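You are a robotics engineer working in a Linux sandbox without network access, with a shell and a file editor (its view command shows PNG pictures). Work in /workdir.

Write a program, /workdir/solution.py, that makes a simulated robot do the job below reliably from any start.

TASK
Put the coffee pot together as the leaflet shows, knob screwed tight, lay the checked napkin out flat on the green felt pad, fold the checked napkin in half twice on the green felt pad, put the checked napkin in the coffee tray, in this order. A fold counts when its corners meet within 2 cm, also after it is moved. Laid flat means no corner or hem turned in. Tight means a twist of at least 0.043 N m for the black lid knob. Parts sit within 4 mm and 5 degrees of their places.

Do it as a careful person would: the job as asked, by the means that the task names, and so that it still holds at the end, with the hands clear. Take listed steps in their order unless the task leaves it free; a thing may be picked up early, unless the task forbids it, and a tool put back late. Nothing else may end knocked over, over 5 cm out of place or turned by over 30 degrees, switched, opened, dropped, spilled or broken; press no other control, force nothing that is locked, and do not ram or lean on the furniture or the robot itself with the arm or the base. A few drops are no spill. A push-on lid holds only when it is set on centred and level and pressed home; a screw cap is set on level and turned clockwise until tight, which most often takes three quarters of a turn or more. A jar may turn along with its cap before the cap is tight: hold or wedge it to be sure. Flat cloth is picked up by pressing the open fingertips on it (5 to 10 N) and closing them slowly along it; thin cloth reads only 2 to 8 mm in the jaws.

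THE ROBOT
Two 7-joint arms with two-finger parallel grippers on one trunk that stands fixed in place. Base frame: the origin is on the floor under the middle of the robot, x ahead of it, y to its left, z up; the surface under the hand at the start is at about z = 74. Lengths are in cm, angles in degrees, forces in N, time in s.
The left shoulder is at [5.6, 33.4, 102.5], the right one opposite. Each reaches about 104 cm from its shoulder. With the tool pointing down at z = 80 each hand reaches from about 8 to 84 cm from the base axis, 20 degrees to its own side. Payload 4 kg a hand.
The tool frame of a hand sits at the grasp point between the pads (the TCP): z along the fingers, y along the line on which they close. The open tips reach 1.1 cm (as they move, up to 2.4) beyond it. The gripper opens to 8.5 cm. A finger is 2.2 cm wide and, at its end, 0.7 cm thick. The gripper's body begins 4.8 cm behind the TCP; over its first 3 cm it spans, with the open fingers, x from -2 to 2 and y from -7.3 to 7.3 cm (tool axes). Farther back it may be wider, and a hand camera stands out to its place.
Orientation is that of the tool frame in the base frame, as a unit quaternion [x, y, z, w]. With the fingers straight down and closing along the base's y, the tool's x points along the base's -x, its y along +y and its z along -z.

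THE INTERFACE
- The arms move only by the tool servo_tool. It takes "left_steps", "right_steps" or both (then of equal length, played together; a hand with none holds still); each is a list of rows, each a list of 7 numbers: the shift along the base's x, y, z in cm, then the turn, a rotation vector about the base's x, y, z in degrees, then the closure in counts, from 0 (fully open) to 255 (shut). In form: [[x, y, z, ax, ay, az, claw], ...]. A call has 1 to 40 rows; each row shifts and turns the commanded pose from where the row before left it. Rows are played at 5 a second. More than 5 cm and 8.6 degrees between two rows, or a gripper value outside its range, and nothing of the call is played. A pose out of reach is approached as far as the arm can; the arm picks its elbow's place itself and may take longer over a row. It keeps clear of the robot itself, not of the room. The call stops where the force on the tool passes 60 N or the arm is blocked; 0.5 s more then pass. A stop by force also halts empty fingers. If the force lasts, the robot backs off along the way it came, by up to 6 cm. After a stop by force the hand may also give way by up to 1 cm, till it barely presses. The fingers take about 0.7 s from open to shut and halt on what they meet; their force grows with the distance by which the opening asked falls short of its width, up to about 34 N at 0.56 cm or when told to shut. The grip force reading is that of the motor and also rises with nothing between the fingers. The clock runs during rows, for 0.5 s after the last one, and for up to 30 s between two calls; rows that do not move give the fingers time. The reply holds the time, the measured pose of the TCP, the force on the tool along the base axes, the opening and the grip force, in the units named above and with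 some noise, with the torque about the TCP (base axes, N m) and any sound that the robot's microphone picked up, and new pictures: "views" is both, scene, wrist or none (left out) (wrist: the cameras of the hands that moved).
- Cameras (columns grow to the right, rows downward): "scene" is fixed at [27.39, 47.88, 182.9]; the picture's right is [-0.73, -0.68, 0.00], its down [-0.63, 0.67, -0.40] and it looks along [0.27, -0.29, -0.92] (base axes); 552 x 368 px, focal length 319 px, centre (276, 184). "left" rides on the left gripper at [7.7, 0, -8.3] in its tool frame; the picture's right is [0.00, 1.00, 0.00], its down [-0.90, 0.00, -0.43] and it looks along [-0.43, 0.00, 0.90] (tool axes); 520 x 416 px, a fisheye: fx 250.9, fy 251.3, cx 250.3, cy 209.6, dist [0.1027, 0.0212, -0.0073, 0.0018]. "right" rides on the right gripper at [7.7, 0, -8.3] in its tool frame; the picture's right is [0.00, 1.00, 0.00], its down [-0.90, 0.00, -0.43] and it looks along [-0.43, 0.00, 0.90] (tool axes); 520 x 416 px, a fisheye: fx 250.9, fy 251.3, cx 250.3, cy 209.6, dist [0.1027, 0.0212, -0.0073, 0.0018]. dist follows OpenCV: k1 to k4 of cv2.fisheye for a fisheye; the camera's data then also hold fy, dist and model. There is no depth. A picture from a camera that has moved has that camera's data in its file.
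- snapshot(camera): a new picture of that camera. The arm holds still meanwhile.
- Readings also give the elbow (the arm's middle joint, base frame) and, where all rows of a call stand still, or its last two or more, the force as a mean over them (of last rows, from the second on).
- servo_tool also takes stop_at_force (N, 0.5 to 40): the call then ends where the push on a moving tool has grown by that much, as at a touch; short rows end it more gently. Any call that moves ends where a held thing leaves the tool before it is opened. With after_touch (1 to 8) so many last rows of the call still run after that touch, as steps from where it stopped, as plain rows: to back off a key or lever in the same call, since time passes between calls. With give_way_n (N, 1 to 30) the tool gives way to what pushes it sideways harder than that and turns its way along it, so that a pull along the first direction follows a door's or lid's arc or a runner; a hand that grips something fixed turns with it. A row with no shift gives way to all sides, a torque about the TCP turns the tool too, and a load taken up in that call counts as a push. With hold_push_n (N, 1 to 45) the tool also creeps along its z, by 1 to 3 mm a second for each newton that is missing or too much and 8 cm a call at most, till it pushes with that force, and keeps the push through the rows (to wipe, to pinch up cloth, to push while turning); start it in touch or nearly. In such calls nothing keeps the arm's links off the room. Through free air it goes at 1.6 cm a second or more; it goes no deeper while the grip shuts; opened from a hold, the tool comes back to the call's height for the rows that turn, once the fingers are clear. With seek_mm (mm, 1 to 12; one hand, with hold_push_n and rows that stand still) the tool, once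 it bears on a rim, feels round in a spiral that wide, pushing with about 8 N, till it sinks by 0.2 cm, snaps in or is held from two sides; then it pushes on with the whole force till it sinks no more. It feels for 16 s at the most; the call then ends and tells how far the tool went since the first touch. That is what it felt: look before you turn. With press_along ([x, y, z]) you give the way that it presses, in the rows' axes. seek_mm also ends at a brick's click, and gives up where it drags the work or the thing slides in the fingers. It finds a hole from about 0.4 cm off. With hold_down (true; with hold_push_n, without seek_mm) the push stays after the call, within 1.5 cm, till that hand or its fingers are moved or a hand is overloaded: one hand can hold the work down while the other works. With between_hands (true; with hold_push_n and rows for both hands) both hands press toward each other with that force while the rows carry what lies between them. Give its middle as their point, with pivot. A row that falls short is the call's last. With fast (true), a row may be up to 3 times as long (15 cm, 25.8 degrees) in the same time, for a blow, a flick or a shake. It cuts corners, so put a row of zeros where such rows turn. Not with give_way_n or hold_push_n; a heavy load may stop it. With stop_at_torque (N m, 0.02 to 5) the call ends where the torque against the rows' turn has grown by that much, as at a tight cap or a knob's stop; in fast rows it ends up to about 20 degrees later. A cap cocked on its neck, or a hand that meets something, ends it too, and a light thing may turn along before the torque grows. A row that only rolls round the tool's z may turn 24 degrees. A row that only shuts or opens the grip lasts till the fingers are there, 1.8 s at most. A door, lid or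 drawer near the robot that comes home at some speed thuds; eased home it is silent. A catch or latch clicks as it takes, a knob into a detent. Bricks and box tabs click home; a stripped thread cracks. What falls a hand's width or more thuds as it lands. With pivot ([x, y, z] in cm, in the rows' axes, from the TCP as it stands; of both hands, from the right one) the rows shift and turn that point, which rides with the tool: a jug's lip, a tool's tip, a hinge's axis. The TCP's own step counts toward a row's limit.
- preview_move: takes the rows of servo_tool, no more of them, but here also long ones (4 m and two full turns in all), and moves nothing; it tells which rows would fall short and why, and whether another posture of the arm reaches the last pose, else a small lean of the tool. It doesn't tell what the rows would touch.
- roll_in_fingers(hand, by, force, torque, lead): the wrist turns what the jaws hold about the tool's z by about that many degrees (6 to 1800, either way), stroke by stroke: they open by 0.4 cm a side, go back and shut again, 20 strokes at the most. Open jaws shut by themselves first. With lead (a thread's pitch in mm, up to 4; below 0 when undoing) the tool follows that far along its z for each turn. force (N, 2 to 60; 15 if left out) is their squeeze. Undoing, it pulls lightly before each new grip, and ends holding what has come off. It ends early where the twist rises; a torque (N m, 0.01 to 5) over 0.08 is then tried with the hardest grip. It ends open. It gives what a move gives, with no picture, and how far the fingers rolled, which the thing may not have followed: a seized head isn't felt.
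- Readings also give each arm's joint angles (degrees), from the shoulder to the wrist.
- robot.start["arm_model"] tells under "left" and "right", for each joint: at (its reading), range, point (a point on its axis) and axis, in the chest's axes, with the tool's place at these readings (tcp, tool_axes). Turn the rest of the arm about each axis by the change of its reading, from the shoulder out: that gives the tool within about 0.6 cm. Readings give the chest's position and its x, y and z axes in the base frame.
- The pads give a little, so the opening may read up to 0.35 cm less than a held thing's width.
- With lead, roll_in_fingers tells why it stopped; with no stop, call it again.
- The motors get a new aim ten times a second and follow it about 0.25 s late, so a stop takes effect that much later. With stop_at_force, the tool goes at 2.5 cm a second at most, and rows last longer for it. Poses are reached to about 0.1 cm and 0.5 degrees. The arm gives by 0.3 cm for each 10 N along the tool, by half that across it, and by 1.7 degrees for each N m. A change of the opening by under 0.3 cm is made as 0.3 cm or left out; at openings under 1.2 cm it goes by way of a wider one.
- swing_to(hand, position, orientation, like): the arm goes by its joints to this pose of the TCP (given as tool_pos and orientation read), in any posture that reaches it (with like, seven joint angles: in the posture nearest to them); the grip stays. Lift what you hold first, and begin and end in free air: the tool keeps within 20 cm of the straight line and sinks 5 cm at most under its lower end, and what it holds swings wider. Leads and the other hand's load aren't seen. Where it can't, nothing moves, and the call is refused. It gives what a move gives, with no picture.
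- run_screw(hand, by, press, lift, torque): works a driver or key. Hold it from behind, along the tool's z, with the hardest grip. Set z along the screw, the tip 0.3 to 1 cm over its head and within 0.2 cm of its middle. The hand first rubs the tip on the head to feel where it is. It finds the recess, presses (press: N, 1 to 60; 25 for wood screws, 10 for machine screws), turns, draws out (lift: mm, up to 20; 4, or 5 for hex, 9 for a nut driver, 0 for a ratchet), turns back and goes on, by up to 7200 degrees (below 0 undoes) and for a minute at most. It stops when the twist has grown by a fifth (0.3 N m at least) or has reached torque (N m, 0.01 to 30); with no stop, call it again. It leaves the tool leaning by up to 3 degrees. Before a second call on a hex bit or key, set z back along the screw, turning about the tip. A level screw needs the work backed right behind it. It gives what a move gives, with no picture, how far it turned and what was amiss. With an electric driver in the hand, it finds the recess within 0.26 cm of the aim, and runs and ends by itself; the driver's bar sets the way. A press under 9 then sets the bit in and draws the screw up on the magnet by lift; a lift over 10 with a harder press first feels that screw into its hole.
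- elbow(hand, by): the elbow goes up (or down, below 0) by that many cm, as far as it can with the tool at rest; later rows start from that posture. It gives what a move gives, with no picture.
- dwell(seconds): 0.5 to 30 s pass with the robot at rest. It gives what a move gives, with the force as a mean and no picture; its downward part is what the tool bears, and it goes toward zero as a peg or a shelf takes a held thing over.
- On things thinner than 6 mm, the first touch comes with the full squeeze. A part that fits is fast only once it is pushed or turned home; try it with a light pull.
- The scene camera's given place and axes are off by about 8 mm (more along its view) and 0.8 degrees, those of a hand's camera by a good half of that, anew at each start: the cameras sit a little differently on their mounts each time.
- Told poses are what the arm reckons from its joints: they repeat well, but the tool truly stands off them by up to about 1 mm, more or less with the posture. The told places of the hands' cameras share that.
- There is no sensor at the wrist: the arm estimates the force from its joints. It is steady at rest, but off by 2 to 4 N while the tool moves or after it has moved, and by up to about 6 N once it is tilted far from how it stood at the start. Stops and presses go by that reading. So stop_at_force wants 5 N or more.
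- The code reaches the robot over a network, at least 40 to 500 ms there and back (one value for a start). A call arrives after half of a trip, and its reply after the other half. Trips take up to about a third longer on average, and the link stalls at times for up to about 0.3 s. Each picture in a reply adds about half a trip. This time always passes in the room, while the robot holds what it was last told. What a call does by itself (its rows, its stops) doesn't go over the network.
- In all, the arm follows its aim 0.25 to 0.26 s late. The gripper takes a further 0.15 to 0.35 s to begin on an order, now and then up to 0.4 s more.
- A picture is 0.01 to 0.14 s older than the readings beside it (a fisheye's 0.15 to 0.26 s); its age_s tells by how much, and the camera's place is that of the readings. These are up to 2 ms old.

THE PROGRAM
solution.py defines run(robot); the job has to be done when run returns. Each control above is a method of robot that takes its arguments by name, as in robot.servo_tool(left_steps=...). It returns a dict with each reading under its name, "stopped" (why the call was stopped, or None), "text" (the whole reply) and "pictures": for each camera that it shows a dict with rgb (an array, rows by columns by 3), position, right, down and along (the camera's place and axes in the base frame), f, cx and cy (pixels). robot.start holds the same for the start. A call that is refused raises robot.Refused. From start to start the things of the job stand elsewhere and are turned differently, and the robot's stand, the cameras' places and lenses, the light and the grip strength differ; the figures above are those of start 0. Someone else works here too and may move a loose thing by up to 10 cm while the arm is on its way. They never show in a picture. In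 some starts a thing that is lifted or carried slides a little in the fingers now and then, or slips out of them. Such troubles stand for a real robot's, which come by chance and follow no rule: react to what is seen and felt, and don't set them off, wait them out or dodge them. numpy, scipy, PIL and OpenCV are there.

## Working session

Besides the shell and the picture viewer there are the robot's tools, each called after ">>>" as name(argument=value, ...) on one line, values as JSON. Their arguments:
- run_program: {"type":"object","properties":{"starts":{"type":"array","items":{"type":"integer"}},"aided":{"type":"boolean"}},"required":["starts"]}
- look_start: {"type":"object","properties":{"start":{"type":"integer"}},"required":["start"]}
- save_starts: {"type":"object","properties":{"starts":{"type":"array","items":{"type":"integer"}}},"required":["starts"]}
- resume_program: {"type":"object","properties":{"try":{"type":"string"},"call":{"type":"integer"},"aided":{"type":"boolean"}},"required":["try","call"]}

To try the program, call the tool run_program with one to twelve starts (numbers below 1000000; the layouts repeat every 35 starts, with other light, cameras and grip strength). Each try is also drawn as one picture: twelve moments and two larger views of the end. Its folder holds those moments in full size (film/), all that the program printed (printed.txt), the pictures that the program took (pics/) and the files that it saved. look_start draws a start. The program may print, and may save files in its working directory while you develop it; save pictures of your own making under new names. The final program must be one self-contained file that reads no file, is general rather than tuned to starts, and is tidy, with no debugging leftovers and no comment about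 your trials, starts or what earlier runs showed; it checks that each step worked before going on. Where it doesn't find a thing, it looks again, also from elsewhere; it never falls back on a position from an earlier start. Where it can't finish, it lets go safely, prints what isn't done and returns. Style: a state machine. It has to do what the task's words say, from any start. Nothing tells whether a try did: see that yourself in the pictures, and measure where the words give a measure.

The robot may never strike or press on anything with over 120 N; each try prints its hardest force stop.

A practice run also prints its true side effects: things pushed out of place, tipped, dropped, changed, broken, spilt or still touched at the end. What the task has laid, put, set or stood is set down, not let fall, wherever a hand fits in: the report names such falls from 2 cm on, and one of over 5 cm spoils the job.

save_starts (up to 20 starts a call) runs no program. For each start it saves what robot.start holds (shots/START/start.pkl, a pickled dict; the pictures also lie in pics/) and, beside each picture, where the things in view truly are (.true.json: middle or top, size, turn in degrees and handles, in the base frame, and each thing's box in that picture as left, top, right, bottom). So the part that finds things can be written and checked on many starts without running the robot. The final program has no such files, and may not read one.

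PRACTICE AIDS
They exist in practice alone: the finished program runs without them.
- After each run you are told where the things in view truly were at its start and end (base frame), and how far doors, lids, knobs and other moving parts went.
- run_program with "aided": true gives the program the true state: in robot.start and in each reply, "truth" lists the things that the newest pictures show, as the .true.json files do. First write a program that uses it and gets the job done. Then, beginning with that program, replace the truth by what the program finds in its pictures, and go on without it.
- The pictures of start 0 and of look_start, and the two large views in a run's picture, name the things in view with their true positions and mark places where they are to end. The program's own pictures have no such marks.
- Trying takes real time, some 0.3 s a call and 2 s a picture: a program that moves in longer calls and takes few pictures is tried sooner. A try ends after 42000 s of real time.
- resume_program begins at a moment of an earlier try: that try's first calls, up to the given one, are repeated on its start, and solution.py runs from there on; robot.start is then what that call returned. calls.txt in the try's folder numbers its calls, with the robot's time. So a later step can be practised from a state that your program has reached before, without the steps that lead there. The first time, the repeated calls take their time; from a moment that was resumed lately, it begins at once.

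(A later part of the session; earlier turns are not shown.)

```bash
cd /workdir; cat src/a_geom.py src/b_view.py src/c_arm.py
```

```text
"""Puts the coffee pot together, then spreads, folds and stows the checked napkin.

Lengths are in cm, angles in degrees, forces in N, all in the robot's base frame.
The file runs from the ground up: geometry, cameras, arms, perception, and last the
state machine that does the job.
"""
import contextlib
import itertools
from collections import Counter, namedtuple

import cv2
import numpy as np
from scipy import ndimage
from scipy.optimize import least_squares
from scipy.spatial.transform import Rotation

TABLE = 74.0
PAD_TOP = TABLE + 0.4
TABLE_MARGIN = 2.3  # between the table's near edge and the pad
UP = np.array([0.0, 0.0, 1.0])


# ---------------------------------------------------------------- geometry

def norm(v):
    return np.linalg.norm(v, axis=-1)


def unit(v):
    v = np.asarray(v, float)
    return v / (norm(v)[..., None] + 1e-12)


def heading(angle):
    """Unit vector(s) in the plane."""
    return np.stack([np.cos(np.radians(angle)), np.sin(np.radians(angle))], -1)


def bearing(v):
    v = np.asarray(v, float)
    return np.degrees(np.arctan2(v[..., 1], v[..., 0]))


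def wrap(angle, period=360.0):
    return (angle + period / 2) % period - period / 2


def at(xy, z):
    """The point(s) over xy at height z."""
    xy = np.asarray(xy, float)[..., :2]
    return np.concatenate([xy, np.broadcast_to(z, xy.shape[:-1])[..., None]], -1)


def turn(rotvec):
    return Rotation.from_rotvec(rotvec, degrees=True).as_matrix()


def rotvec_of(matrix):
    return Rotation.from_matrix(matrix).as_rotvec(degrees=True)


def attitude(yaw, lean=(0.0, 0.0)):
    """Tool axes with the camera toward yaw and the fingers swung from straight down by lean."""
    return turn([lean[1], -lean[0], 0.0]) @ turn(UP * yaw) @ np.diag([1.0, -1.0, -1.0])


def yaw_and_lean(axes):
    """Inverse of attitude."""
    lean = unit(axes[:2, 2]) * np.degrees(np.arccos(np.clip(-axes[2, 2], -1, 1)))
    return float(bearing(turn([-lean[1], lean[0], 0.0]) @ axes[:, 0])), lean


# ---------------------------------------------------------------- the hand and its camera

OPEN, SHUT = 8.53, 0.0
CAMERA_AT = np.array([7.7, 0.0, -8.3])

Goal = namedtuple("Goal", "pos axes gap", defaults=(None, None, None))


def tip_length(gap):
    """How far the fingertips reach beyond the TCP: they swing on links of 5.7 cm."""
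    return 2.4 - 5.715 + np.sqrt(5.715 ** 2 - (gap / 2 - 0.62) ** 2)


def box_points(xs, ys, zs, count=3):
    return np.array(list(itertools.product(*(np.linspace(*span, count) for span in (xs, ys, zs)))))


def gripper_solids(gap, count=3):
    """Convex pieces of the gripper as points in the tool frame: body, fingertips, fingers and links."""
    half, tip = gap / 2, tip_length(gap)
    solids = [box_points((-3.2, 3.2), (-4.0, 4.0), (-12.0, -7.0), count)]
    for side in ([1, 1, 1], [1, -1, 1]):
        knuckle = box_points((-1.5, 1.5), (half, half + 3.0), (tip - 5.8, tip - 4.2), count)
        solids += [side * box_points((-1.1, 1.1), (half, half + 0.8), (tip - 4.0, tip), count),
                   side * np.r_[box_points((-1.1, 1.1), (half, half + 1.4), (tip - 2.5, tip - 1.5), count), knuckle],
                   side * np.r_[box_points((-2.0, 2.0), (0.6, 6.8), (-9.5, -8.0), count), knuckle]]
    return solids


class View:
    """A picture from a hand's fisheye camera, with the correction of that camera's mount."""

    def __init__(self, picture, arm):
        self.rgb = np.ascontiguousarray(picture["rgb"], np.uint8)
        self.focal = np.array([picture["f"], picture["fy"]])
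        self.middle = np.array([picture["cx"], picture["cy"]]) - 0.5
        self.lens = np.r_[np.array(picture["dist"])[::-1], 1.0]
        u, _, v = np.linalg.svd(np.c_[picture["right"], picture["down"], picture["along"]])
        self.told = np.array(picture["position"], float), u @ v
        self.tool = Goal(arm.pos, arm.axes, arm.gap)
        self.remount(arm.mount)
        self.mask_hand(4 if arm.mount.any() else 20)

    def remount(self, mount):
        """mount: shift (cm) and turn (degrees) of the camera from its told place, in its own axes."""
        origin, axes = self.told
        self.origin, self.axes = origin + axes @ mount[:3], axes @ turn(mount[3:])

    def mask_hand(self, margin):
        """Marks the pixels that show the room and not the camera's own gripper."""
        self.free = np.zeros(self.rgb.shape[:2], np.uint8)
        cv2.circle(self.free, tuple(map(int, self.middle)), int(1.17 * self.focal[0]), 1, -1)
        for solid in gripper_solids(self.tool.gap, 4):
            hull = cv2.convexHull(self.project(self.tool.pos + solid @ self.tool.axes.T).astype(np.int32))
            cv2.fillConvexPoly(self.free, hull, 0)
            cv2.polylines(self.free, [hull], True, 0, 2 * margin)

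    def project(self, points):
        local = (np.asarray(points, float) - self.origin) @ self.axes
        off_axis = norm(local[..., :2]) + 1e-9
        angle = np.minimum(np.arctan2(off_axis, local[..., 2]), 1.5)
        radius = angle * np.polyval(self.lens, angle ** 2)
        return local[..., :2] * (radius / off_axis)[..., None] * self.focal + self.middle

    def rays(self, pixels):
        flat = (np.asarray(pixels, float) - self.middle) / self.focal
        angles = np.linspace(0, 1.5, 1500)
        angle = np.interp(norm(flat), angles * np.polyval(self.lens, angles ** 2), angles)
        return np.concatenate([unit(flat) * np.sin(angle)[..., None], np.cos(angle)[..., None]], -1) @ self.axes.T

    def on_plane(self, pixels, z):
        rays = self.rays(pixels)
        return self.origin + rays * ((z - self.origin[2]) / rays[..., 2])[..., None]

    def colours(self, points):
        """The colours at a two-dimensional array of points, and which of them are in sight."""
        pixels = self.project(points).astype(np.float32)
        rgb = cv2.remap(self.rgb.astype(np.float32), pixels, None, cv2.INTER_LINEAR, borderMode=cv2.BORDER_REPLICATE)
        return rgb, cv2.remap(self.free, pixels, None, cv2.INTER_NEAREST) > 0


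class Chart:
    """A square raster over the table: rows run along x, columns along y."""

    def __init__(self, centre, half, cell):
        self.cell = cell
        self.corner = np.asarray(centre, float)[:2] - half
        self.xy = self.place(np.moveaxis(np.indices((int(2 * half / cell) + 1,) * 2), 0, -1))

    def place(self, index):
        return self.corner + np.asarray(index) * self.cell

    def read(self, layer, xy):
        """A layer's values at the given places; zero beyond the chart."""
        index = (np.asarray(xy)[..., :2] - self.corner) / self.cell
        values = ndimage.map_coordinates(np.asarray(layer, np.float32), index.reshape(-1, 2).T, order=1)
        return values.reshape(index.shape[:-1])

    def blur(self, layer, sigma):
        return cv2.GaussianBlur(np.asarray(layer, np.float32), (0, 0), sigma / self.cell)

    def depth(self, mask):
        """How far inside the mask each cell lies."""
        return self.cell * cv2.distanceTransform(mask.astype(np.uint8), cv2.DIST_L2, 5)

    def peak(self, layer):
        index = np.unravel_index(np.argmax(layer), layer.shape)
        return self.place(index), float(layer[index])


def lightness(rgb):
    return np.log(rgb.mean(-1) + 15)


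def blueness(rgb):
    return (rgb[..., 2] - rgb[..., 0]) / (rgb[..., 2] + rgb[..., 0] + 30)


def greenness(rgb):
    return (rgb[..., 1] - np.maximum(rgb[..., 0], rgb[..., 2] * 0.9)) / (rgb[..., 1] + 20)


def redness(rgb):
    return (rgb[..., 0] + rgb[..., 2] - 2 * rgb[..., 1]) / (rgb.sum(-1) + 45)


def yellowness(rgb):
    return (rgb[..., 1] - rgb[..., 2]) / (rgb[..., 1] + rgb[..., 2] + 30)


def largest(mask):
    labels, count = ndimage.label(mask)
    return labels == 1 + np.argmax(np.bincount(labels.ravel(), minlength=2)[1:]) if count else mask


def falling_edges(view, points, outward, reach, feature, least):
    """Pixels where the feature drops most along short lines through the points, and which lines have one."""
    offsets = np.linspace(-reach, reach, 41)
    rgb, seen = view.colours(points[:, None] + offsets[:, None] * outward[:, None])
    pixel = norm(points.mean(0) - view.origin) / view.focal[0]
    sigma = max(0.8 * pixel / (offsets[1] - offsets[0]), 0.7)
    drop = -2.5 * sigma * ndimage.gaussian_filter1d(feature(rgb), sigma, axis=1, order=1, mode="nearest")
    best = np.argmax(drop[:, 1:-1], 1) + 1
    before, top, after = (drop[np.arange(len(best)), best + k] for k in (-1, 0, 1))
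    fine = best + np.clip(0.5 * (after - before) / np.maximum(2 * top - before - after, 1e-9), -1, 1)
    found = seen.all(1) & (top > least) & (top >= before) & (top >= after)
    return view.project(points + np.interp(fine, range(41), offsets)[:, None] * outward), found


# ---------------------------------------------------------------- arms

WRIST_AND_CAMERA = np.concatenate([box_points((5.0, 10.3), (-2.5, 2.5), (-13.0, -7.0)),
                                   box_points((4.0, 8.0), (-4.5, 4.5), (-22.0, -15.0))]
                                  + [at(4.6 * heading(np.arange(0, 360, 45)), z) for z in range(-35, -10, 4)])


class Trouble(Exception):
    """A step did not go as planned."""


def counts(gap):
    return float(np.clip(255 * (1 - gap / OPEN), 0, 255))


class Arm:
    """One arm's latest readings, and what it can reach."""

    def __init__(self, name, start):
        self.name = name
        self.side = 1 if name == "left" else -1
        model = start["arm_model"][name]
        joints = np.array(model["point"], float)
        self.shoulder = np.array(start["chest position"]) + at(joints[0], joints[1][2])
        self.upper, self.fore = norm(joints[3] - joints[1]), norm(joints[5] - joints[3])
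        self.hand = norm(np.array(model["tcp"]) - joints[5])
        self.mount = np.zeros(6)
        self.read(start)
        self.asked_gap = self.gap if start[name + "_grip_force"] < 5 else SHUT

    def read(self, reply):
        self.pos = np.array(reply[self.name + "_tool_pos"], float)
        self.axes = Rotation.from_quat(reply[self.name + "_orientation"]).as_matrix()
        self.force = np.array(reply[self.name + "_contact_force"], float)
        self.torque = np.array(reply[self.name + "_torque"], float)
        self.gap = reply[self.name + "_finger_gap"]
        self.joints = np.array(reply[self.name + "_joint angles"], float)

    @property
    def goal(self):
        return Goal(self.pos, self.axes, self.asked_gap)

    def outward(self, point):
        return unit(np.asarray(point)[:2] - self.shoulder[:2])

    def unwound(self, yaw, pos):
        """The same yaw, within the half turn that the wrist has on either side."""
        middle = bearing(self.outward(pos))
        return middle + wrap(yaw - middle)

    def forearm(self, goal):
        """Where elbow and wrist are at the goal, with the elbow up."""
        wrist = goal.pos - self.hand * goal.axes[:, 2]
        span = wrist - self.shoulder
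        along = (norm(span) ** 2 + self.upper ** 2 - self.fore ** 2) / (2 * norm(span))
        lift = np.cross(unit(span), unit(np.cross(UP, span)))
        return self.shoulder + along * unit(span) + np.sqrt(max(self.upper ** 2 - along ** 2, 0)) * lift, wrist

    def slack(self, goal):
        """Margin to the arm's nearest limit; 3 degrees count as 1 cm."""
        elbow, wrist = self.forearm(goal)
        span = wrist - self.shoulder
        forearm = unit(wrist - elbow) @ goal.axes
        bend, roll = np.degrees(np.arccos(np.clip(forearm[2], -1, 1))), abs(bearing(forearm))
        return min(self.upper + self.fore - 0.5 - norm(span), norm(span) - 26, norm(span[:2]) - 18,
                   (113 - bend) / 3, (bend - 12) / 3, (165 - roll) / 3)

    def outline(self, goal, load=None):
        """Points on forearm and hand at the goal, and on the load, which is given in the tool frame."""
        local = np.concatenate(gripper_solids(goal.gap) + [WRIST_AND_CAMERA] + ([] if load is None else [load]))
        forearm = np.linspace(*self.forearm(goal), 7)[:, None] + 4.5 * np.r_[np.eye(3), -np.eye(3)]
        return np.r_[goal.pos + local @ goal.axes.T, forearm.reshape(-1, 3)]

    def within_reach(self, goal):
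        """The goal, drawn in toward the shoulder if the arm is too short for it."""
        span = goal.pos - self.hand * goal.axes[:, 2] - self.shoulder
        level = np.sqrt(max((self.upper + self.fore - 1.0) ** 2 - span[2] ** 2, 0))
        return goal._replace(pos=goal.pos - at(unit(span[:2]), 0) * max(norm(span[:2]) - level, 0))


def goals_between(arm, start, goal, count):
    """Even steps from one full goal to another, turning the way that the wrist allows."""
    ends = []
    for end in (start, goal):
        yaw, lean = yaw_and_lean(end.axes)
        ends.append(np.r_[end.pos, arm.unwound(yaw, end.pos), lean, end.gap])
    return [Goal(step[:3], attitude(step[3], step[4:6]), step[6]) for step in np.linspace(*ends, count + 1)]


def rows_between(arm, start, goal, count):
    return [[*map(float, then.pos - now.pos), *map(float, rotvec_of(then.axes @ now.axes.T)), counts(then.gap)]
            for now, then in itertools.pairwise(goals_between(arm, start, goal, count))]


class Room:
    """What the hands must keep clear of: upright cylinders, the leaflet behind the pad and the tray's walls."""

    def __init__(self):
        self.pad = self.tray = None
        self.posts = {}

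    def ground(self, xy):
        return PAD_TOP if self.pad.beyond(xy) < 0 else TABLE

    def clearance(self, points, ignore=()):
        least = 10.0
        for name, posts in self.posts.items():
            for xy, radius, top in () if name in ignore else posts:
                aside, above = norm(points[:, :2] - xy[:2]) - radius, points[:, 2] - top
                least = min(least, np.maximum(aside, above).min())
        if self.pad is not None:
            x, y, z = (points - at(self.pad.centre, TABLE)).T
            least = min(least, np.max([25 + 0.35 * z - x, np.abs(y - 18) - 30, z - 27], 0).min())
        if self.tray is not None and "tray" not in ignore:
            least = min(least, np.maximum(np.abs(self.tray.beyond(points) + 0.3) - 0.3, points[:, 2] - TRAY_RIM).min())
        return least


class Rig:
    """The robot's controls, in terms of goals in the base frame."""

    def __init__(self, robot):
        self.robot = robot
        self.room = Room()
        self.left, self.right = self.arms = Arm("left", robot.start), Arm("right", robot.start)

    def other(self, arm):
        return self.right if arm is self.left else self.left

    def call(self, control, **arguments):
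        reply = getattr(self.robot, control)(**arguments)
        for arm in self.arms:
            arm.read(reply)
        return reply

    def play(self, rows, **options):
        """Plays {arm: rows}; returns why the robot stopped early, or None."""
        for first in range(0, len(next(iter(rows.values()))), 40):
            batch = {arm: own[first:first + 40] for arm, own in rows.items()}
            reply = self.call("servo_tool", **{arm.name + "_steps": own for arm, own in batch.items()}, **options)
            for arm, own in batch.items():
                arm.asked_gap = OPEN * (1 - own[-1][6] / 255)
            if reply["stopped"]:
                return reply["stopped"]
        return None

    def move(self, paths, step=4.5, rest=0, **options):
        """Leads each arm of {arm: goals} through its goals, in step; what a goal leaves out stays."""
        now = {arm: arm.goal for arm in paths}
        rows = {arm: [] for arm in paths}
        for goals in zip(*paths.values()):
            then = {arm: Goal(*(old if new is None else new for old, new in zip(now[arm], goal)))
                    for arm, goal in zip(paths, goals)}
            trial = np.concatenate([rows_between(arm, now[arm], then[arm], 4) for arm in paths])
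            count = int(4 * max(norm(trial[:, :3]).max() / step, norm(trial[:, 3:6]).max() / 8.0)) + 1
            for arm in paths:
                rows[arm] += rows_between(arm, now[arm], then[arm], count)
            now = then
        for arm in paths:
            rows[arm] += [[0.0] * 6 + [counts(now[arm].gap)]] * rest
        stopped = self.play(rows, **options)
        if not stopped and any(norm(arm.pos - now[arm].pos) > 1.0 for arm in paths):
            return "the move fell short"
        return stopped

    def go(self, paths, **options):
        """A move that has to arrive."""
        stopped = self.move(paths, **options)
        if stopped:
            raise Trouble(stopped)

    def settle(self, arm, goal, step=1.0):
        """Ends exactly at the goal: after a push, the first move is off by what the arm gave."""
        for _ in range(3):
            self.move({arm: [goal]}, step=step, rest=1)
            if norm(arm.pos - goal.pos) < 0.12:
                break

    def route(self, arm, goal, load=None, ignore=()):
        """Goals that lead up, across and down to the goal, as low as what stands between allows."""
        def margin(here):
            return min(self.room.clearance(arm.outline(here, load), ignore), arm.slack(here) + 2, 2.0)

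        def worst(start, end):
            return min(map(margin, goals_between(arm, start, end, 5 + int(norm(end.pos - start.pos) / 3))))

        start = arm.goal
        if margin(goal) > 0.3 and arm.slack(goal) > -0.6:
            for height in min(start.pos[2], goal.pos[2]) + np.arange(0, 40, 3.0):
                first, second = (arm.within_reach(end._replace(pos=at(end.pos, max(end.pos[2], height))))
                                 for end in (start, goal))
                if (worst(first, second) > max(min(margin(start), margin(goal)) - 0.3, 0.3)
                        and worst(start, first) > min(margin(start) - 0.3, 0.5) and worst(second, goal) > 0.3):
                    return [first, second, goal]
        raise Trouble("no clear way for the %s hand" % arm.name)

    def travel(self, arm, goal, load=None, ignore=(), step=4.5):
        self.go({arm: self.route(arm, goal, load, ignore)}, step=step, rest=2)

    def look(self, arm, goal):
        self.travel(arm, arm.within_reach(goal))
        return self.picture(arm)

    def grip(self, arm, gap):
        return self.play({arm: [[0.0] * 6 + [counts(gap)]]})

    def swing(self, arm, goal):
        """Goes by the joints to the goal, with the elbow up and the wrist in the middle of its range."""
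        self.call("swing_to", hand=arm.name, position=[float(c) for c in goal.pos],
                  orientation=[float(c) for c in Rotation.from_matrix(goal.axes).as_quat()],
                  like=[0, 10, 0, 90, 0, 60, 0])

    def picture(self, arm):
        return View(self.robot.snapshot(camera=arm.name)["pictures"][arm.name], arm)


def viewpoint(target, distance, yaw=0.0, lean=None):
    """A goal that shows the target in the middle of the part of the picture that the fingers leave free."""
    axes = attitude(yaw, 14 * heading(yaw) if lean is None else lean)
    sight = np.array([-np.sin(np.radians(14)), 0.0, np.cos(np.radians(14))])
    return Goal(target - axes @ (CAMERA_AT + distance * sight), axes, OPEN)
```

```bash
cd /workdir; cat src/d_table.py src/e_parts.py src/f_cloth.py
```

```text
# ---------------------------------------------------------------- the pad and the tray

class Rectangle(namedtuple("Rectangle", "centre yaw size")):
    """An upright rectangle on the table; size is along yaw and across it."""

    @classmethod
    def around(cls, xy):
        centre, size, yaw = cv2.minAreaRect(np.asarray(xy, np.float32))
        swapped = round((yaw - wrap(yaw, 90)) / 90) % 2
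        return cls(np.array(centre), wrap(yaw, 90), np.array(size[::-1] if swapped else size))

    @property
    def axes(self):
        return heading(np.array([self.yaw, self.yaw + 90]))

    def place(self, local):
        return self.centre + np.asarray(local) @ self.axes

    @property
    def corners(self):
        return self.place(self.size / 2 * np.array([[-1, -1], [1, -1], [1, 1], [-1, 1]]))

    def beyond(self, xy):
        """How far places lie outside; negative inside."""
        return (np.abs((np.asarray(xy)[..., :2] - self.centre) @ self.axes.T) - self.size / 2).max(-1)

    def sides(self, count):
        """Points along the four sides, and the outward direction at each."""
        normals = np.repeat(heading(np.arange(4) * 90), count, 0)
        along = np.tile(np.linspace(-0.88, 0.88, count), 4)[:, None] * normals[:, ::-1]
        return self.place((normals + along) * self.size / 2), normals @ self.axes


def find_pad(view):
    """The green patch on the table, roughly, or None."""
    chart = Chart(view.on_plane(view.middle, PAD_TOP), 60, 0.4)
    rgb, seen = view.colours(at(chart.xy, PAD_TOP))
    green = largest(chart.depth(seen & (chart.blur(greenness(rgb), 0.4) > 0.1)) > 1.0)
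    if green.sum() * chart.cell ** 2 < 300:
        return None
    return Rectangle.around(chart.xy[chart.depth(~green) < 1.0])


def calibrate(views, pad):
    """Fits a camera's mount and the pad to the pad's edges as seen with the hand turned several ways.

    Returns the mount, the pad and the typical misfit.
    """
    def rectangle(state):
        return Rectangle(state[6:8], state[8], state[9:])

    def misfit(state, edges):
        gaps = []
        for view, pixels in zip(views, edges):
            view.remount(state[:6])
            gaps.append(rectangle(state).beyond(view.on_plane(pixels, PAD_TOP)))
        return np.concatenate(gaps + [0.1 * state[:6]])

    state = np.r_[np.zeros(6), pad.centre, pad.yaw, pad.size]
    for reach in (2.0, 1.0, 0.7):
        points, outward = rectangle(state).sides(40)
        edges = []
        for view in views:
            view.remount(state[:6])
            pixels, found = falling_edges(view, at(points, PAD_TOP), at(outward, 0), reach,
                                          lambda rgb: rgb[..., 1] - rgb[..., 0], 6)
            beside, _ = view.colours(at(points[:, None] + outward[:, None] * [[-reach], [reach]], PAD_TOP))
            edges.append(pixels[found & (greenness(beside[:, 0]) > 0.08) & (blueness(beside[:, 1]) < 0.1)])
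        fit = least_squares(misfit, state, args=(edges,), loss="cauchy", f_scale=reach / 8)
        state = fit.x
    return state[:6], rectangle(state), np.median(np.abs(fit.fun)) if len(fit.fun) > 150 else np.inf


TRAY_SIZE, TRAY_RIM, TRAY_FLOOR = np.array([22.5, 21.0]), TABLE + 3.0, TABLE + 0.5


def find_tray(view, centre, pad):
    """The tray, known by its light, narrow rim around wood yellower than the table; None if it is not in sight."""
    chart = Chart(centre, 36, 0.2)
    rgb, seen = view.colours(at(chart.xy, TRAY_RIM))
    seen &= pad.beyond(chart.xy) > 0
    light = lightness(rgb)
    ridge = seen * np.tanh((chart.blur(light, 0.15) - chart.blur(light, 0.7)) / 0.06)
    yellow = seen * np.tanh((yellowness(rgb) - np.median(yellowness(rgb)[seen])) / 0.05)
    best, best_value = None, 0.0
    for yaw in range(-90, 90, 2):
        beyond = Rectangle(np.zeros(2), yaw, TRAY_SIZE).beyond(Chart((0, 0), 16, chart.cell).xy)
        rim, floor = np.abs(beyond + 0.3) < 0.25, beyond < 0
        place, value = chart.peak(cv2.filter2D(ridge, -1, rim / rim.sum()) + cv2.filter2D(yellow, -1, floor / floor.sum()))
        if value > best_value:
            best, best_value = Rectangle(place, yaw, TRAY_SIZE), value
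    note("tray", best, best_value)
    return best if best_value > 1.2 else None


# ---------------------------------------------------------------- the parts of the pot

def paleness(rgb):
    return 0.15 * lightness(rgb) - blueness(rgb)


def darkness(rgb):
    return -0.3 * lightness(rgb)


def coolness(rgb):
    """White enamel and bare metal are less warm than the wood, and mostly lighter."""
    return 3 * blueness(rgb) + 0.5 * lightness(rgb)


# All parts are round. Each is known by one circle, across which a feature of the colour drops outward.
# A sighting counts from the quality least on.
Ring = namedtuple("Ring", "radius height feature least")
# The jaws, open by gap, take a part at this radius and this deep below its top, and then read width.
Grasp = namedtuple("Grasp", "radius depth gap width")
# seat is the height of the part's foot over the table once it is in place.
Part = namedtuple("Part", "name radius height seat ring grasp")

POT = Part("pot", 5.5, 12.0, 0.0, Ring(4.2, 12.0, paleness, 0.2), Grasp(4.4, 2.0, 3.0, 0.5))
CHAMBER = Part("filter chamber", 4.6, 8.0, 10.6, Ring(4.12, 8.0, paleness, 0.2), Grasp(4.25, 2.2, 3.0, 0.5))
TAMPER = Part("tamper", 3.3, 5.5, 11.0, Ring(3.3, 0.15, coolness, 0.3), Grasp(0.0, 1.5, 3.2, 1.6))
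SIEVE = Part("water sieve", 4.6, 1.9, 17.0, Ring(4.6, 1.9, coolness, 0.3), Grasp(4.0, 1.3, 3.2, 1.1))
LID = Part("lid", 4.6, 3.1, 18.0, Ring(4.6, 1.2, blueness, 0.22), Grasp(0.0, 0.55, 2.5, 0.55))
KNOB = Part("knob", 1.3, 2.3, 20.5, Ring(1.3, 1.6, darkness, 0.17), Grasp(0.0, 1.3, 4.5, 2.55))
TAMPER_HEAD = Ring(0.78, 5.5, lightness, 0.3)
LEAFLET = (CHAMBER, TAMPER, SIEVE, LID, KNOB)

Sighting = namedtuple("Sighting", "foot axis quality")


def ring_map(view, chart, ring, foot_z):
    """For each place: how well the ring fits there (up to 1), and how much of it is in sight."""
    rgb, seen = view.colours(at(chart.xy, foot_z + ring.height))
    slope = np.stack(np.gradient(chart.blur(ring.feature(rgb), 0.12), chart.cell), -1)
    slope *= (seen / (norm(slope) + 0.15))[..., None]
    reach = int(ring.radius / chart.cell) + 3
    offsets = chart.cell * (np.moveaxis(np.indices((2 * reach + 1,) * 2), 0, -1) - reach)
    inset = 0.18 if ring.feature is paleness else 0.0  # blurring spreads a thin rim inward
    band = np.exp(-0.5 * ((norm(offsets) - ring.radius + inset) / 0.12) ** 2)
    band /= band.sum()
    fit = -sum(cv2.filter2D(slope[..., k], -1, band * unit(offsets)[..., k]) for k in range(2))
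    return fit, cv2.filter2D(seen.astype(np.float32), -1, band)


def face_fits(view, chart, part, foot_z):
    """For each place: whether what lies within the part's ring has the part's colour (0 to 1)."""
    rgb, _ = view.colours(at(chart.xy, foot_z + part.ring.height))
    blue = chart.blur(blueness(rgb) > 0.17, part.ring.radius / 2)
    if part is LID:
        return np.clip(2 * blue, 0, 1)
    fits = np.clip(1.5 - 2.5 * blue, 0, 1)
    if part is KNOB:
        light = lightness(rgb)
        fits *= np.clip((chart.blur(light, 2.5) - chart.blur(light, 0.6)) / 0.3, 0, 1)
    return fits


def fit_ring(view, ring, foot, axis=UP, loose=False):
    """Refines where a part stands; if loose, also its height and tilt. Quality is the share of the ring that fits."""
    def pose(state):
        return foot + ring.height * axis + state[:3], unit(axis + at(state[3:], 0))

    def misfit(state, rays):
        centre, normal = pose(state)
        hits = view.origin + rays * ((centre - view.origin) @ normal / (rays @ normal))[:, None]
        return np.r_[norm(hits - centre) - ring.radius, stiffness * state]

    stiffness = np.array([0.03, 0.03, 0.03, 0.3, 0.3] if loose else [0.01, 0.01, 30, 300, 300])
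    state, quality = np.zeros(5), 0.0
    tolerance = max(0.12, 1.3 * norm(foot + ring.height * axis - view.origin) / view.focal[0])
    for reach in (4 * tolerance, 2.5 * tolerance):
        centre, normal = pose(state)
        outward = unit(np.cross(at(heading(np.arange(0, 360, 4)), 0), normal))
        points = centre + ring.radius * outward
        pixels, found = falling_edges(view, points, outward, reach, ring.feature, 0.04)
        if found.sum() < 15:
            return Sighting(foot, axis, 0.0)
        fit = least_squares(misfit, state, args=(view.rays(pixels[found]),), loss="soft_l1", f_scale=0.03)
        state = fit.x
        quality = (np.abs(fit.fun[:-5]) < tolerance).sum() / max(view.colours(points[None])[1].sum(), 30)
    centre, normal = pose(state)
    return Sighting(centre - ring.height * normal, normal, quality)


def find_part(views, part, centre, half, foot_z=TABLE, others=()):
    """The best sighting of the upright part within half of centre, clear of others, given as (part, foot)."""
    chart = Chart(centre, half + part.ring.radius + 1, 0.15)
    total, weights = 0.0, []
    for view in views:
        fit, seen = ring_map(view, chart, part.ring, foot_z)
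        steepness = np.clip(-unit(at(chart.xy, foot_z + part.ring.height) - view.origin)[..., 2], 0, 1) ** 2
        total = total + steepness * fit * face_fits(view, chart, part, foot_z)
        weights.append(steepness * seen)
    score = total / np.maximum(sum(weights), 0.6) * (np.abs(chart.xy - centre[:2]).max(-1) <= half)
    for other, foot in others:
        score *= norm(chart.xy - foot[:2]) > other.radius + part.radius - 1
    sightings = []
    for _ in range(4):
        place, value = chart.peak(score)
        score *= norm(chart.xy - place) > 1
        view = views[np.argmax([chart.read(weight, place) for weight in weights])]
        sighting = fit_ring(view, part.ring, at(place, foot_z))
        sightings.append(sighting._replace(quality=sighting.quality * value))
    return max(sightings, key=lambda sighting: sighting.quality)


def sag_of(view, part, foot):
    """How far below the given place of its foot the part is seen."""
    ring, sags = part.ring, np.arange(-1.2, 2.0, 0.03)
    outward = at(heading(np.arange(0, 360, 5)), 0)
    centres = foot + (ring.height - sags)[:, None, None] * UP
    (inner, seen), (outer, seen_too) = (view.colours(centres + (ring.radius + out) * outward) for out in (-0.1, 0.1))
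    drop = np.tanh((ring.feature(inner) - ring.feature(outer)) / 0.3) * (seen & seen_too)
    return sags[np.argmax(drop.sum(1) / np.maximum((seen & seen_too).sum(1), 15))]


def spout_line(views, foot):
    """The direction in which the pot's spout and handle stand out."""
    directions = heading(np.arange(0, 360, 5))
    points = at(foot[:2] + directions[:, None] * np.arange(6.5, 9.1, 0.5)[:, None], foot[2] + 9)
    looks = [view.colours(points) for view in views]
    blue = np.min([np.where(seen, blueness(rgb), np.inf) for rgb, seen in looks], 0)
    return directions[np.argmax(np.nan_to_num(blue, posinf=0).mean(1).reshape(2, -1).sum(0))]


# ---------------------------------------------------------------- seeing the napkin

SIDE, CHECK, STRIPE = 31.2, 3.9, 1.1
HALO = 0.25  # by which the light cloth outshines the dark felt around it

# A point of the outline: the bearing from it into the cloth, how much it looks like a corner of the napkin
# (0 to 1), and how many of that corner's two hems are striped.
Tip = namedtuple("Tip", "place inward likeness stripes")


class Quadrangle(namedtuple("Quadrangle", "corners hems missing waviness")):
    """Corners, anticlockwise from the near right one; side lengths; how much of each corner's tip is not
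    seen; and how far the outline strays from the sides."""

    @property
    def centre(self):
        return self.corners.mean(0)

    @property
    def middles(self):
        return (self.corners + np.roll(self.corners, -1, 0)) / 2

    @property
    def yaw(self):
        return float(wrap(bearing(np.roll(self.corners, -1, 0) - self.corners), 90).mean())


def cloth_mask(chart, rgb, seen, on_pad):
    """The cells that hang together with the napkin's red stripes and are neither felt nor wood; None if none."""
    rgb = chart.blur(rgb, 0.12)
    red, light = redness(rgb), lightness(rgb)
    stripes = seen & (red - chart.blur(red, 0.9) > 0.012) & (red > np.median(red[seen & ~on_pad]) + 0.03)
    stripes &= largest(chart.depth(~stripes) < 1.7)
    if stripes.sum() * chart.cell ** 2 < 12:
        return None
    away = chart.depth(~stripes)
    felt = on_pad & (greenness(rgb) > 0.5 * np.percentile(np.r_[greenness(rgb)[on_pad & seen], 0.2], 90))
    labels = np.full(seen.shape, cv2.GC_PR_BGD, np.uint8)
    labels[chart.depth(away < 2.2) > 1.9] = cv2.GC_PR_FGD
    labels[chart.depth(away < 2.0) > 2.6] = cv2.GC_FGD
    labels[(away > 5.5) | felt | ~seen] = cv2.GC_BGD
    features = np.clip(np.stack([60 * light - 150, 110 + 600 * yellowness(rgb), 110 + 400 * red], -1), 0, 255)
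    cv2.grabCut(features.astype(np.uint8), labels, None, None, None, 3, cv2.GC_INIT_WITH_MASK)
    on_wood = (labels % 2 == 1) & ((away < 1) | (light > np.percentile(light[stripes], 20) - 0.2))
    mask = np.where(on_pad, seen & ~felt & (away < 5.5), on_wood)
    return ndimage.binary_fill_holes(largest(chart.blur(mask, 0.22) > 0.5))


class Cloth:
    """The napkin as one picture shows it from above."""

    def __init__(self, view, centre, room):
        self.chart = chart = Chart(centre, 34, 0.15)
        ground, pad = at(chart.xy, PAD_TOP + 0.1), room.pad
        rgb, seen = view.colours(ground)
        x, y = np.moveaxis(chart.xy - pad.centre, -1, 0)
        table = (x > -pad.size[0] / 2 - 2) & ((x < 24) | (y < -14))
        clear = (np.abs(room.tray.beyond(chart.xy)) > 1.2) & (chart.depth(chart.blur(blueness(rgb), 0.4) < 0.2) > 1.0)
        self.mask = cloth_mask(chart, rgb, seen & table & clear, pad.beyond(chart.xy) < -0.3)
        if self.mask is None:
            raise Trouble("the napkin is not in sight")
        self.red = redness(rgb)
        self.cells = chart.xy[self.mask]
        self.area, self.centre = len(self.cells) * chart.cell ** 2, self.cells.mean(0)
        self.outline = chart.xy[self.mask & (chart.depth(self.mask) < 1.2 * chart.cell)]
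        self.whole = chart.read(chart.depth(seen), self.outline).min() > 0.5

    def tips(self):
        """The points of the outline, sharpest first."""
        reach = 3.0
        disc = norm(Chart((0, 0), reach, self.chart.cell).xy) < reach
        angles = 360 * self.chart.read(cv2.filter2D(self.mask.astype(np.float32), -1, disc / disc.sum()), self.outline)
        tips = []
        while angles.min() < 155:
            place = self.outline[np.argmin(angles)]
            tips.append(self.match_corner(place, bearing(self.cells[norm(self.cells - place) < 5.5].mean(0) - place)))
            angles[norm(self.outline - place) < 3.5] = 360
        return tips

    def match_corner(self, place, inward):
        """Lays the pattern of each of the napkin's corners, with its two hems, over this point of the outline."""
        cell, before, size, play = 0.25, 4, 42, 12
        along = (np.arange(size) - before + 0.5) * cell
        u, v = np.meshgrid(along, along, indexing="ij")
        body = (np.minimum(u, v) > 0.2) & (u + v > 3)
        hems = np.sign(np.minimum(u, v)) * (np.abs(np.abs(np.minimum(u, v)) - 0.65) < 0.35) * (u + v > 3)
        lines = [(along % CHECK < STRIPE) if striped else (along % CHECK > CHECK - STRIPE) for striped in (0, 1)]
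        wide = (np.moveaxis(np.indices((size + play + 6,) * 2), 0, -1) - before - play + 0.5) * cell
        red = np.where(self.mask, np.clip(self.red, *np.percentile(self.red[self.mask], [20, 95])),
                       np.median(self.red[self.mask]))
        best = Tip(place, float(inward), 0.0, 0)
        for angle in inward + np.arange(-24, 25, 3):
            points = place + wide @ heading(np.array([angle - 45, angle + 45]))
            edges = cv2.matchTemplate(self.chart.read(self.mask, points), np.float32(hems / (hems > 0).sum()), cv2.TM_CCORR)
            patch = self.chart.read(red, points)
            for first, second in itertools.product((0, 1), (0, 1)):
                pattern = np.float32(lines[first][:, None] + 1.0) * np.float32(lines[second] + 1.0)
                match = cv2.matchTemplate(patch, pattern, cv2.TM_CCOEFF_NORMED, mask=body.astype(np.uint8))
                likeness = float((np.nan_to_num(match, posinf=0) * np.maximum(edges, 0)).max())
                if likeness > best.likeness:
                    best = best._replace(likeness=likeness, stripes=first + second)
        return best

    def quadrangle(self):
        """Where the outline's four sides meet if they are drawn on straight, and how the outline departs from them."""
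        corners = Rectangle.around(self.outline).corners
        for band in (3.5, 1.5, 0.8):
            corners = np.array([self.meeting_point(corners[k], corners[[k - 1, (k + 1) % 4]], band) for k in range(4)])
        hems = np.roll(corners, -1, 0) - corners
        offsets = self.outline[:, None] - corners
        off_hem = np.abs(np.einsum("nkd,kd->nk", offsets, heading(bearing(hems) + 90))).min(1)
        between = norm(offsets).min(1) > 4.5
        corners += np.sqrt(2) * HALO * unit(corners.mean(0) - corners)
        return Quadrangle(corners, norm(hems) - 2 * HALO, norm(offsets).min(0), off_hem[between].max(initial=0))

    def meeting_point(self, corner, neighbours, band):
        normals, levels = [], []
        for span in neighbours - corner:
            axes = heading(bearing(span) + np.array([0, 90]))
            along, aside = ((self.outline - corner) @ axes.T).T
            near = (along > 0.11 * norm(span)) & (along < 5 + 0.3 * norm(span)) & (np.abs(aside) < band)
            if near.sum() < 12:
                return corner
            slope, offset = np.polyfit(along[near], aside[near], 1)
            normals.append(axes[1] - slope * axes[0])
            levels.append(normals[-1] @ corner + offset)
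        return np.linalg.lstsq(normals, levels)[0]
```

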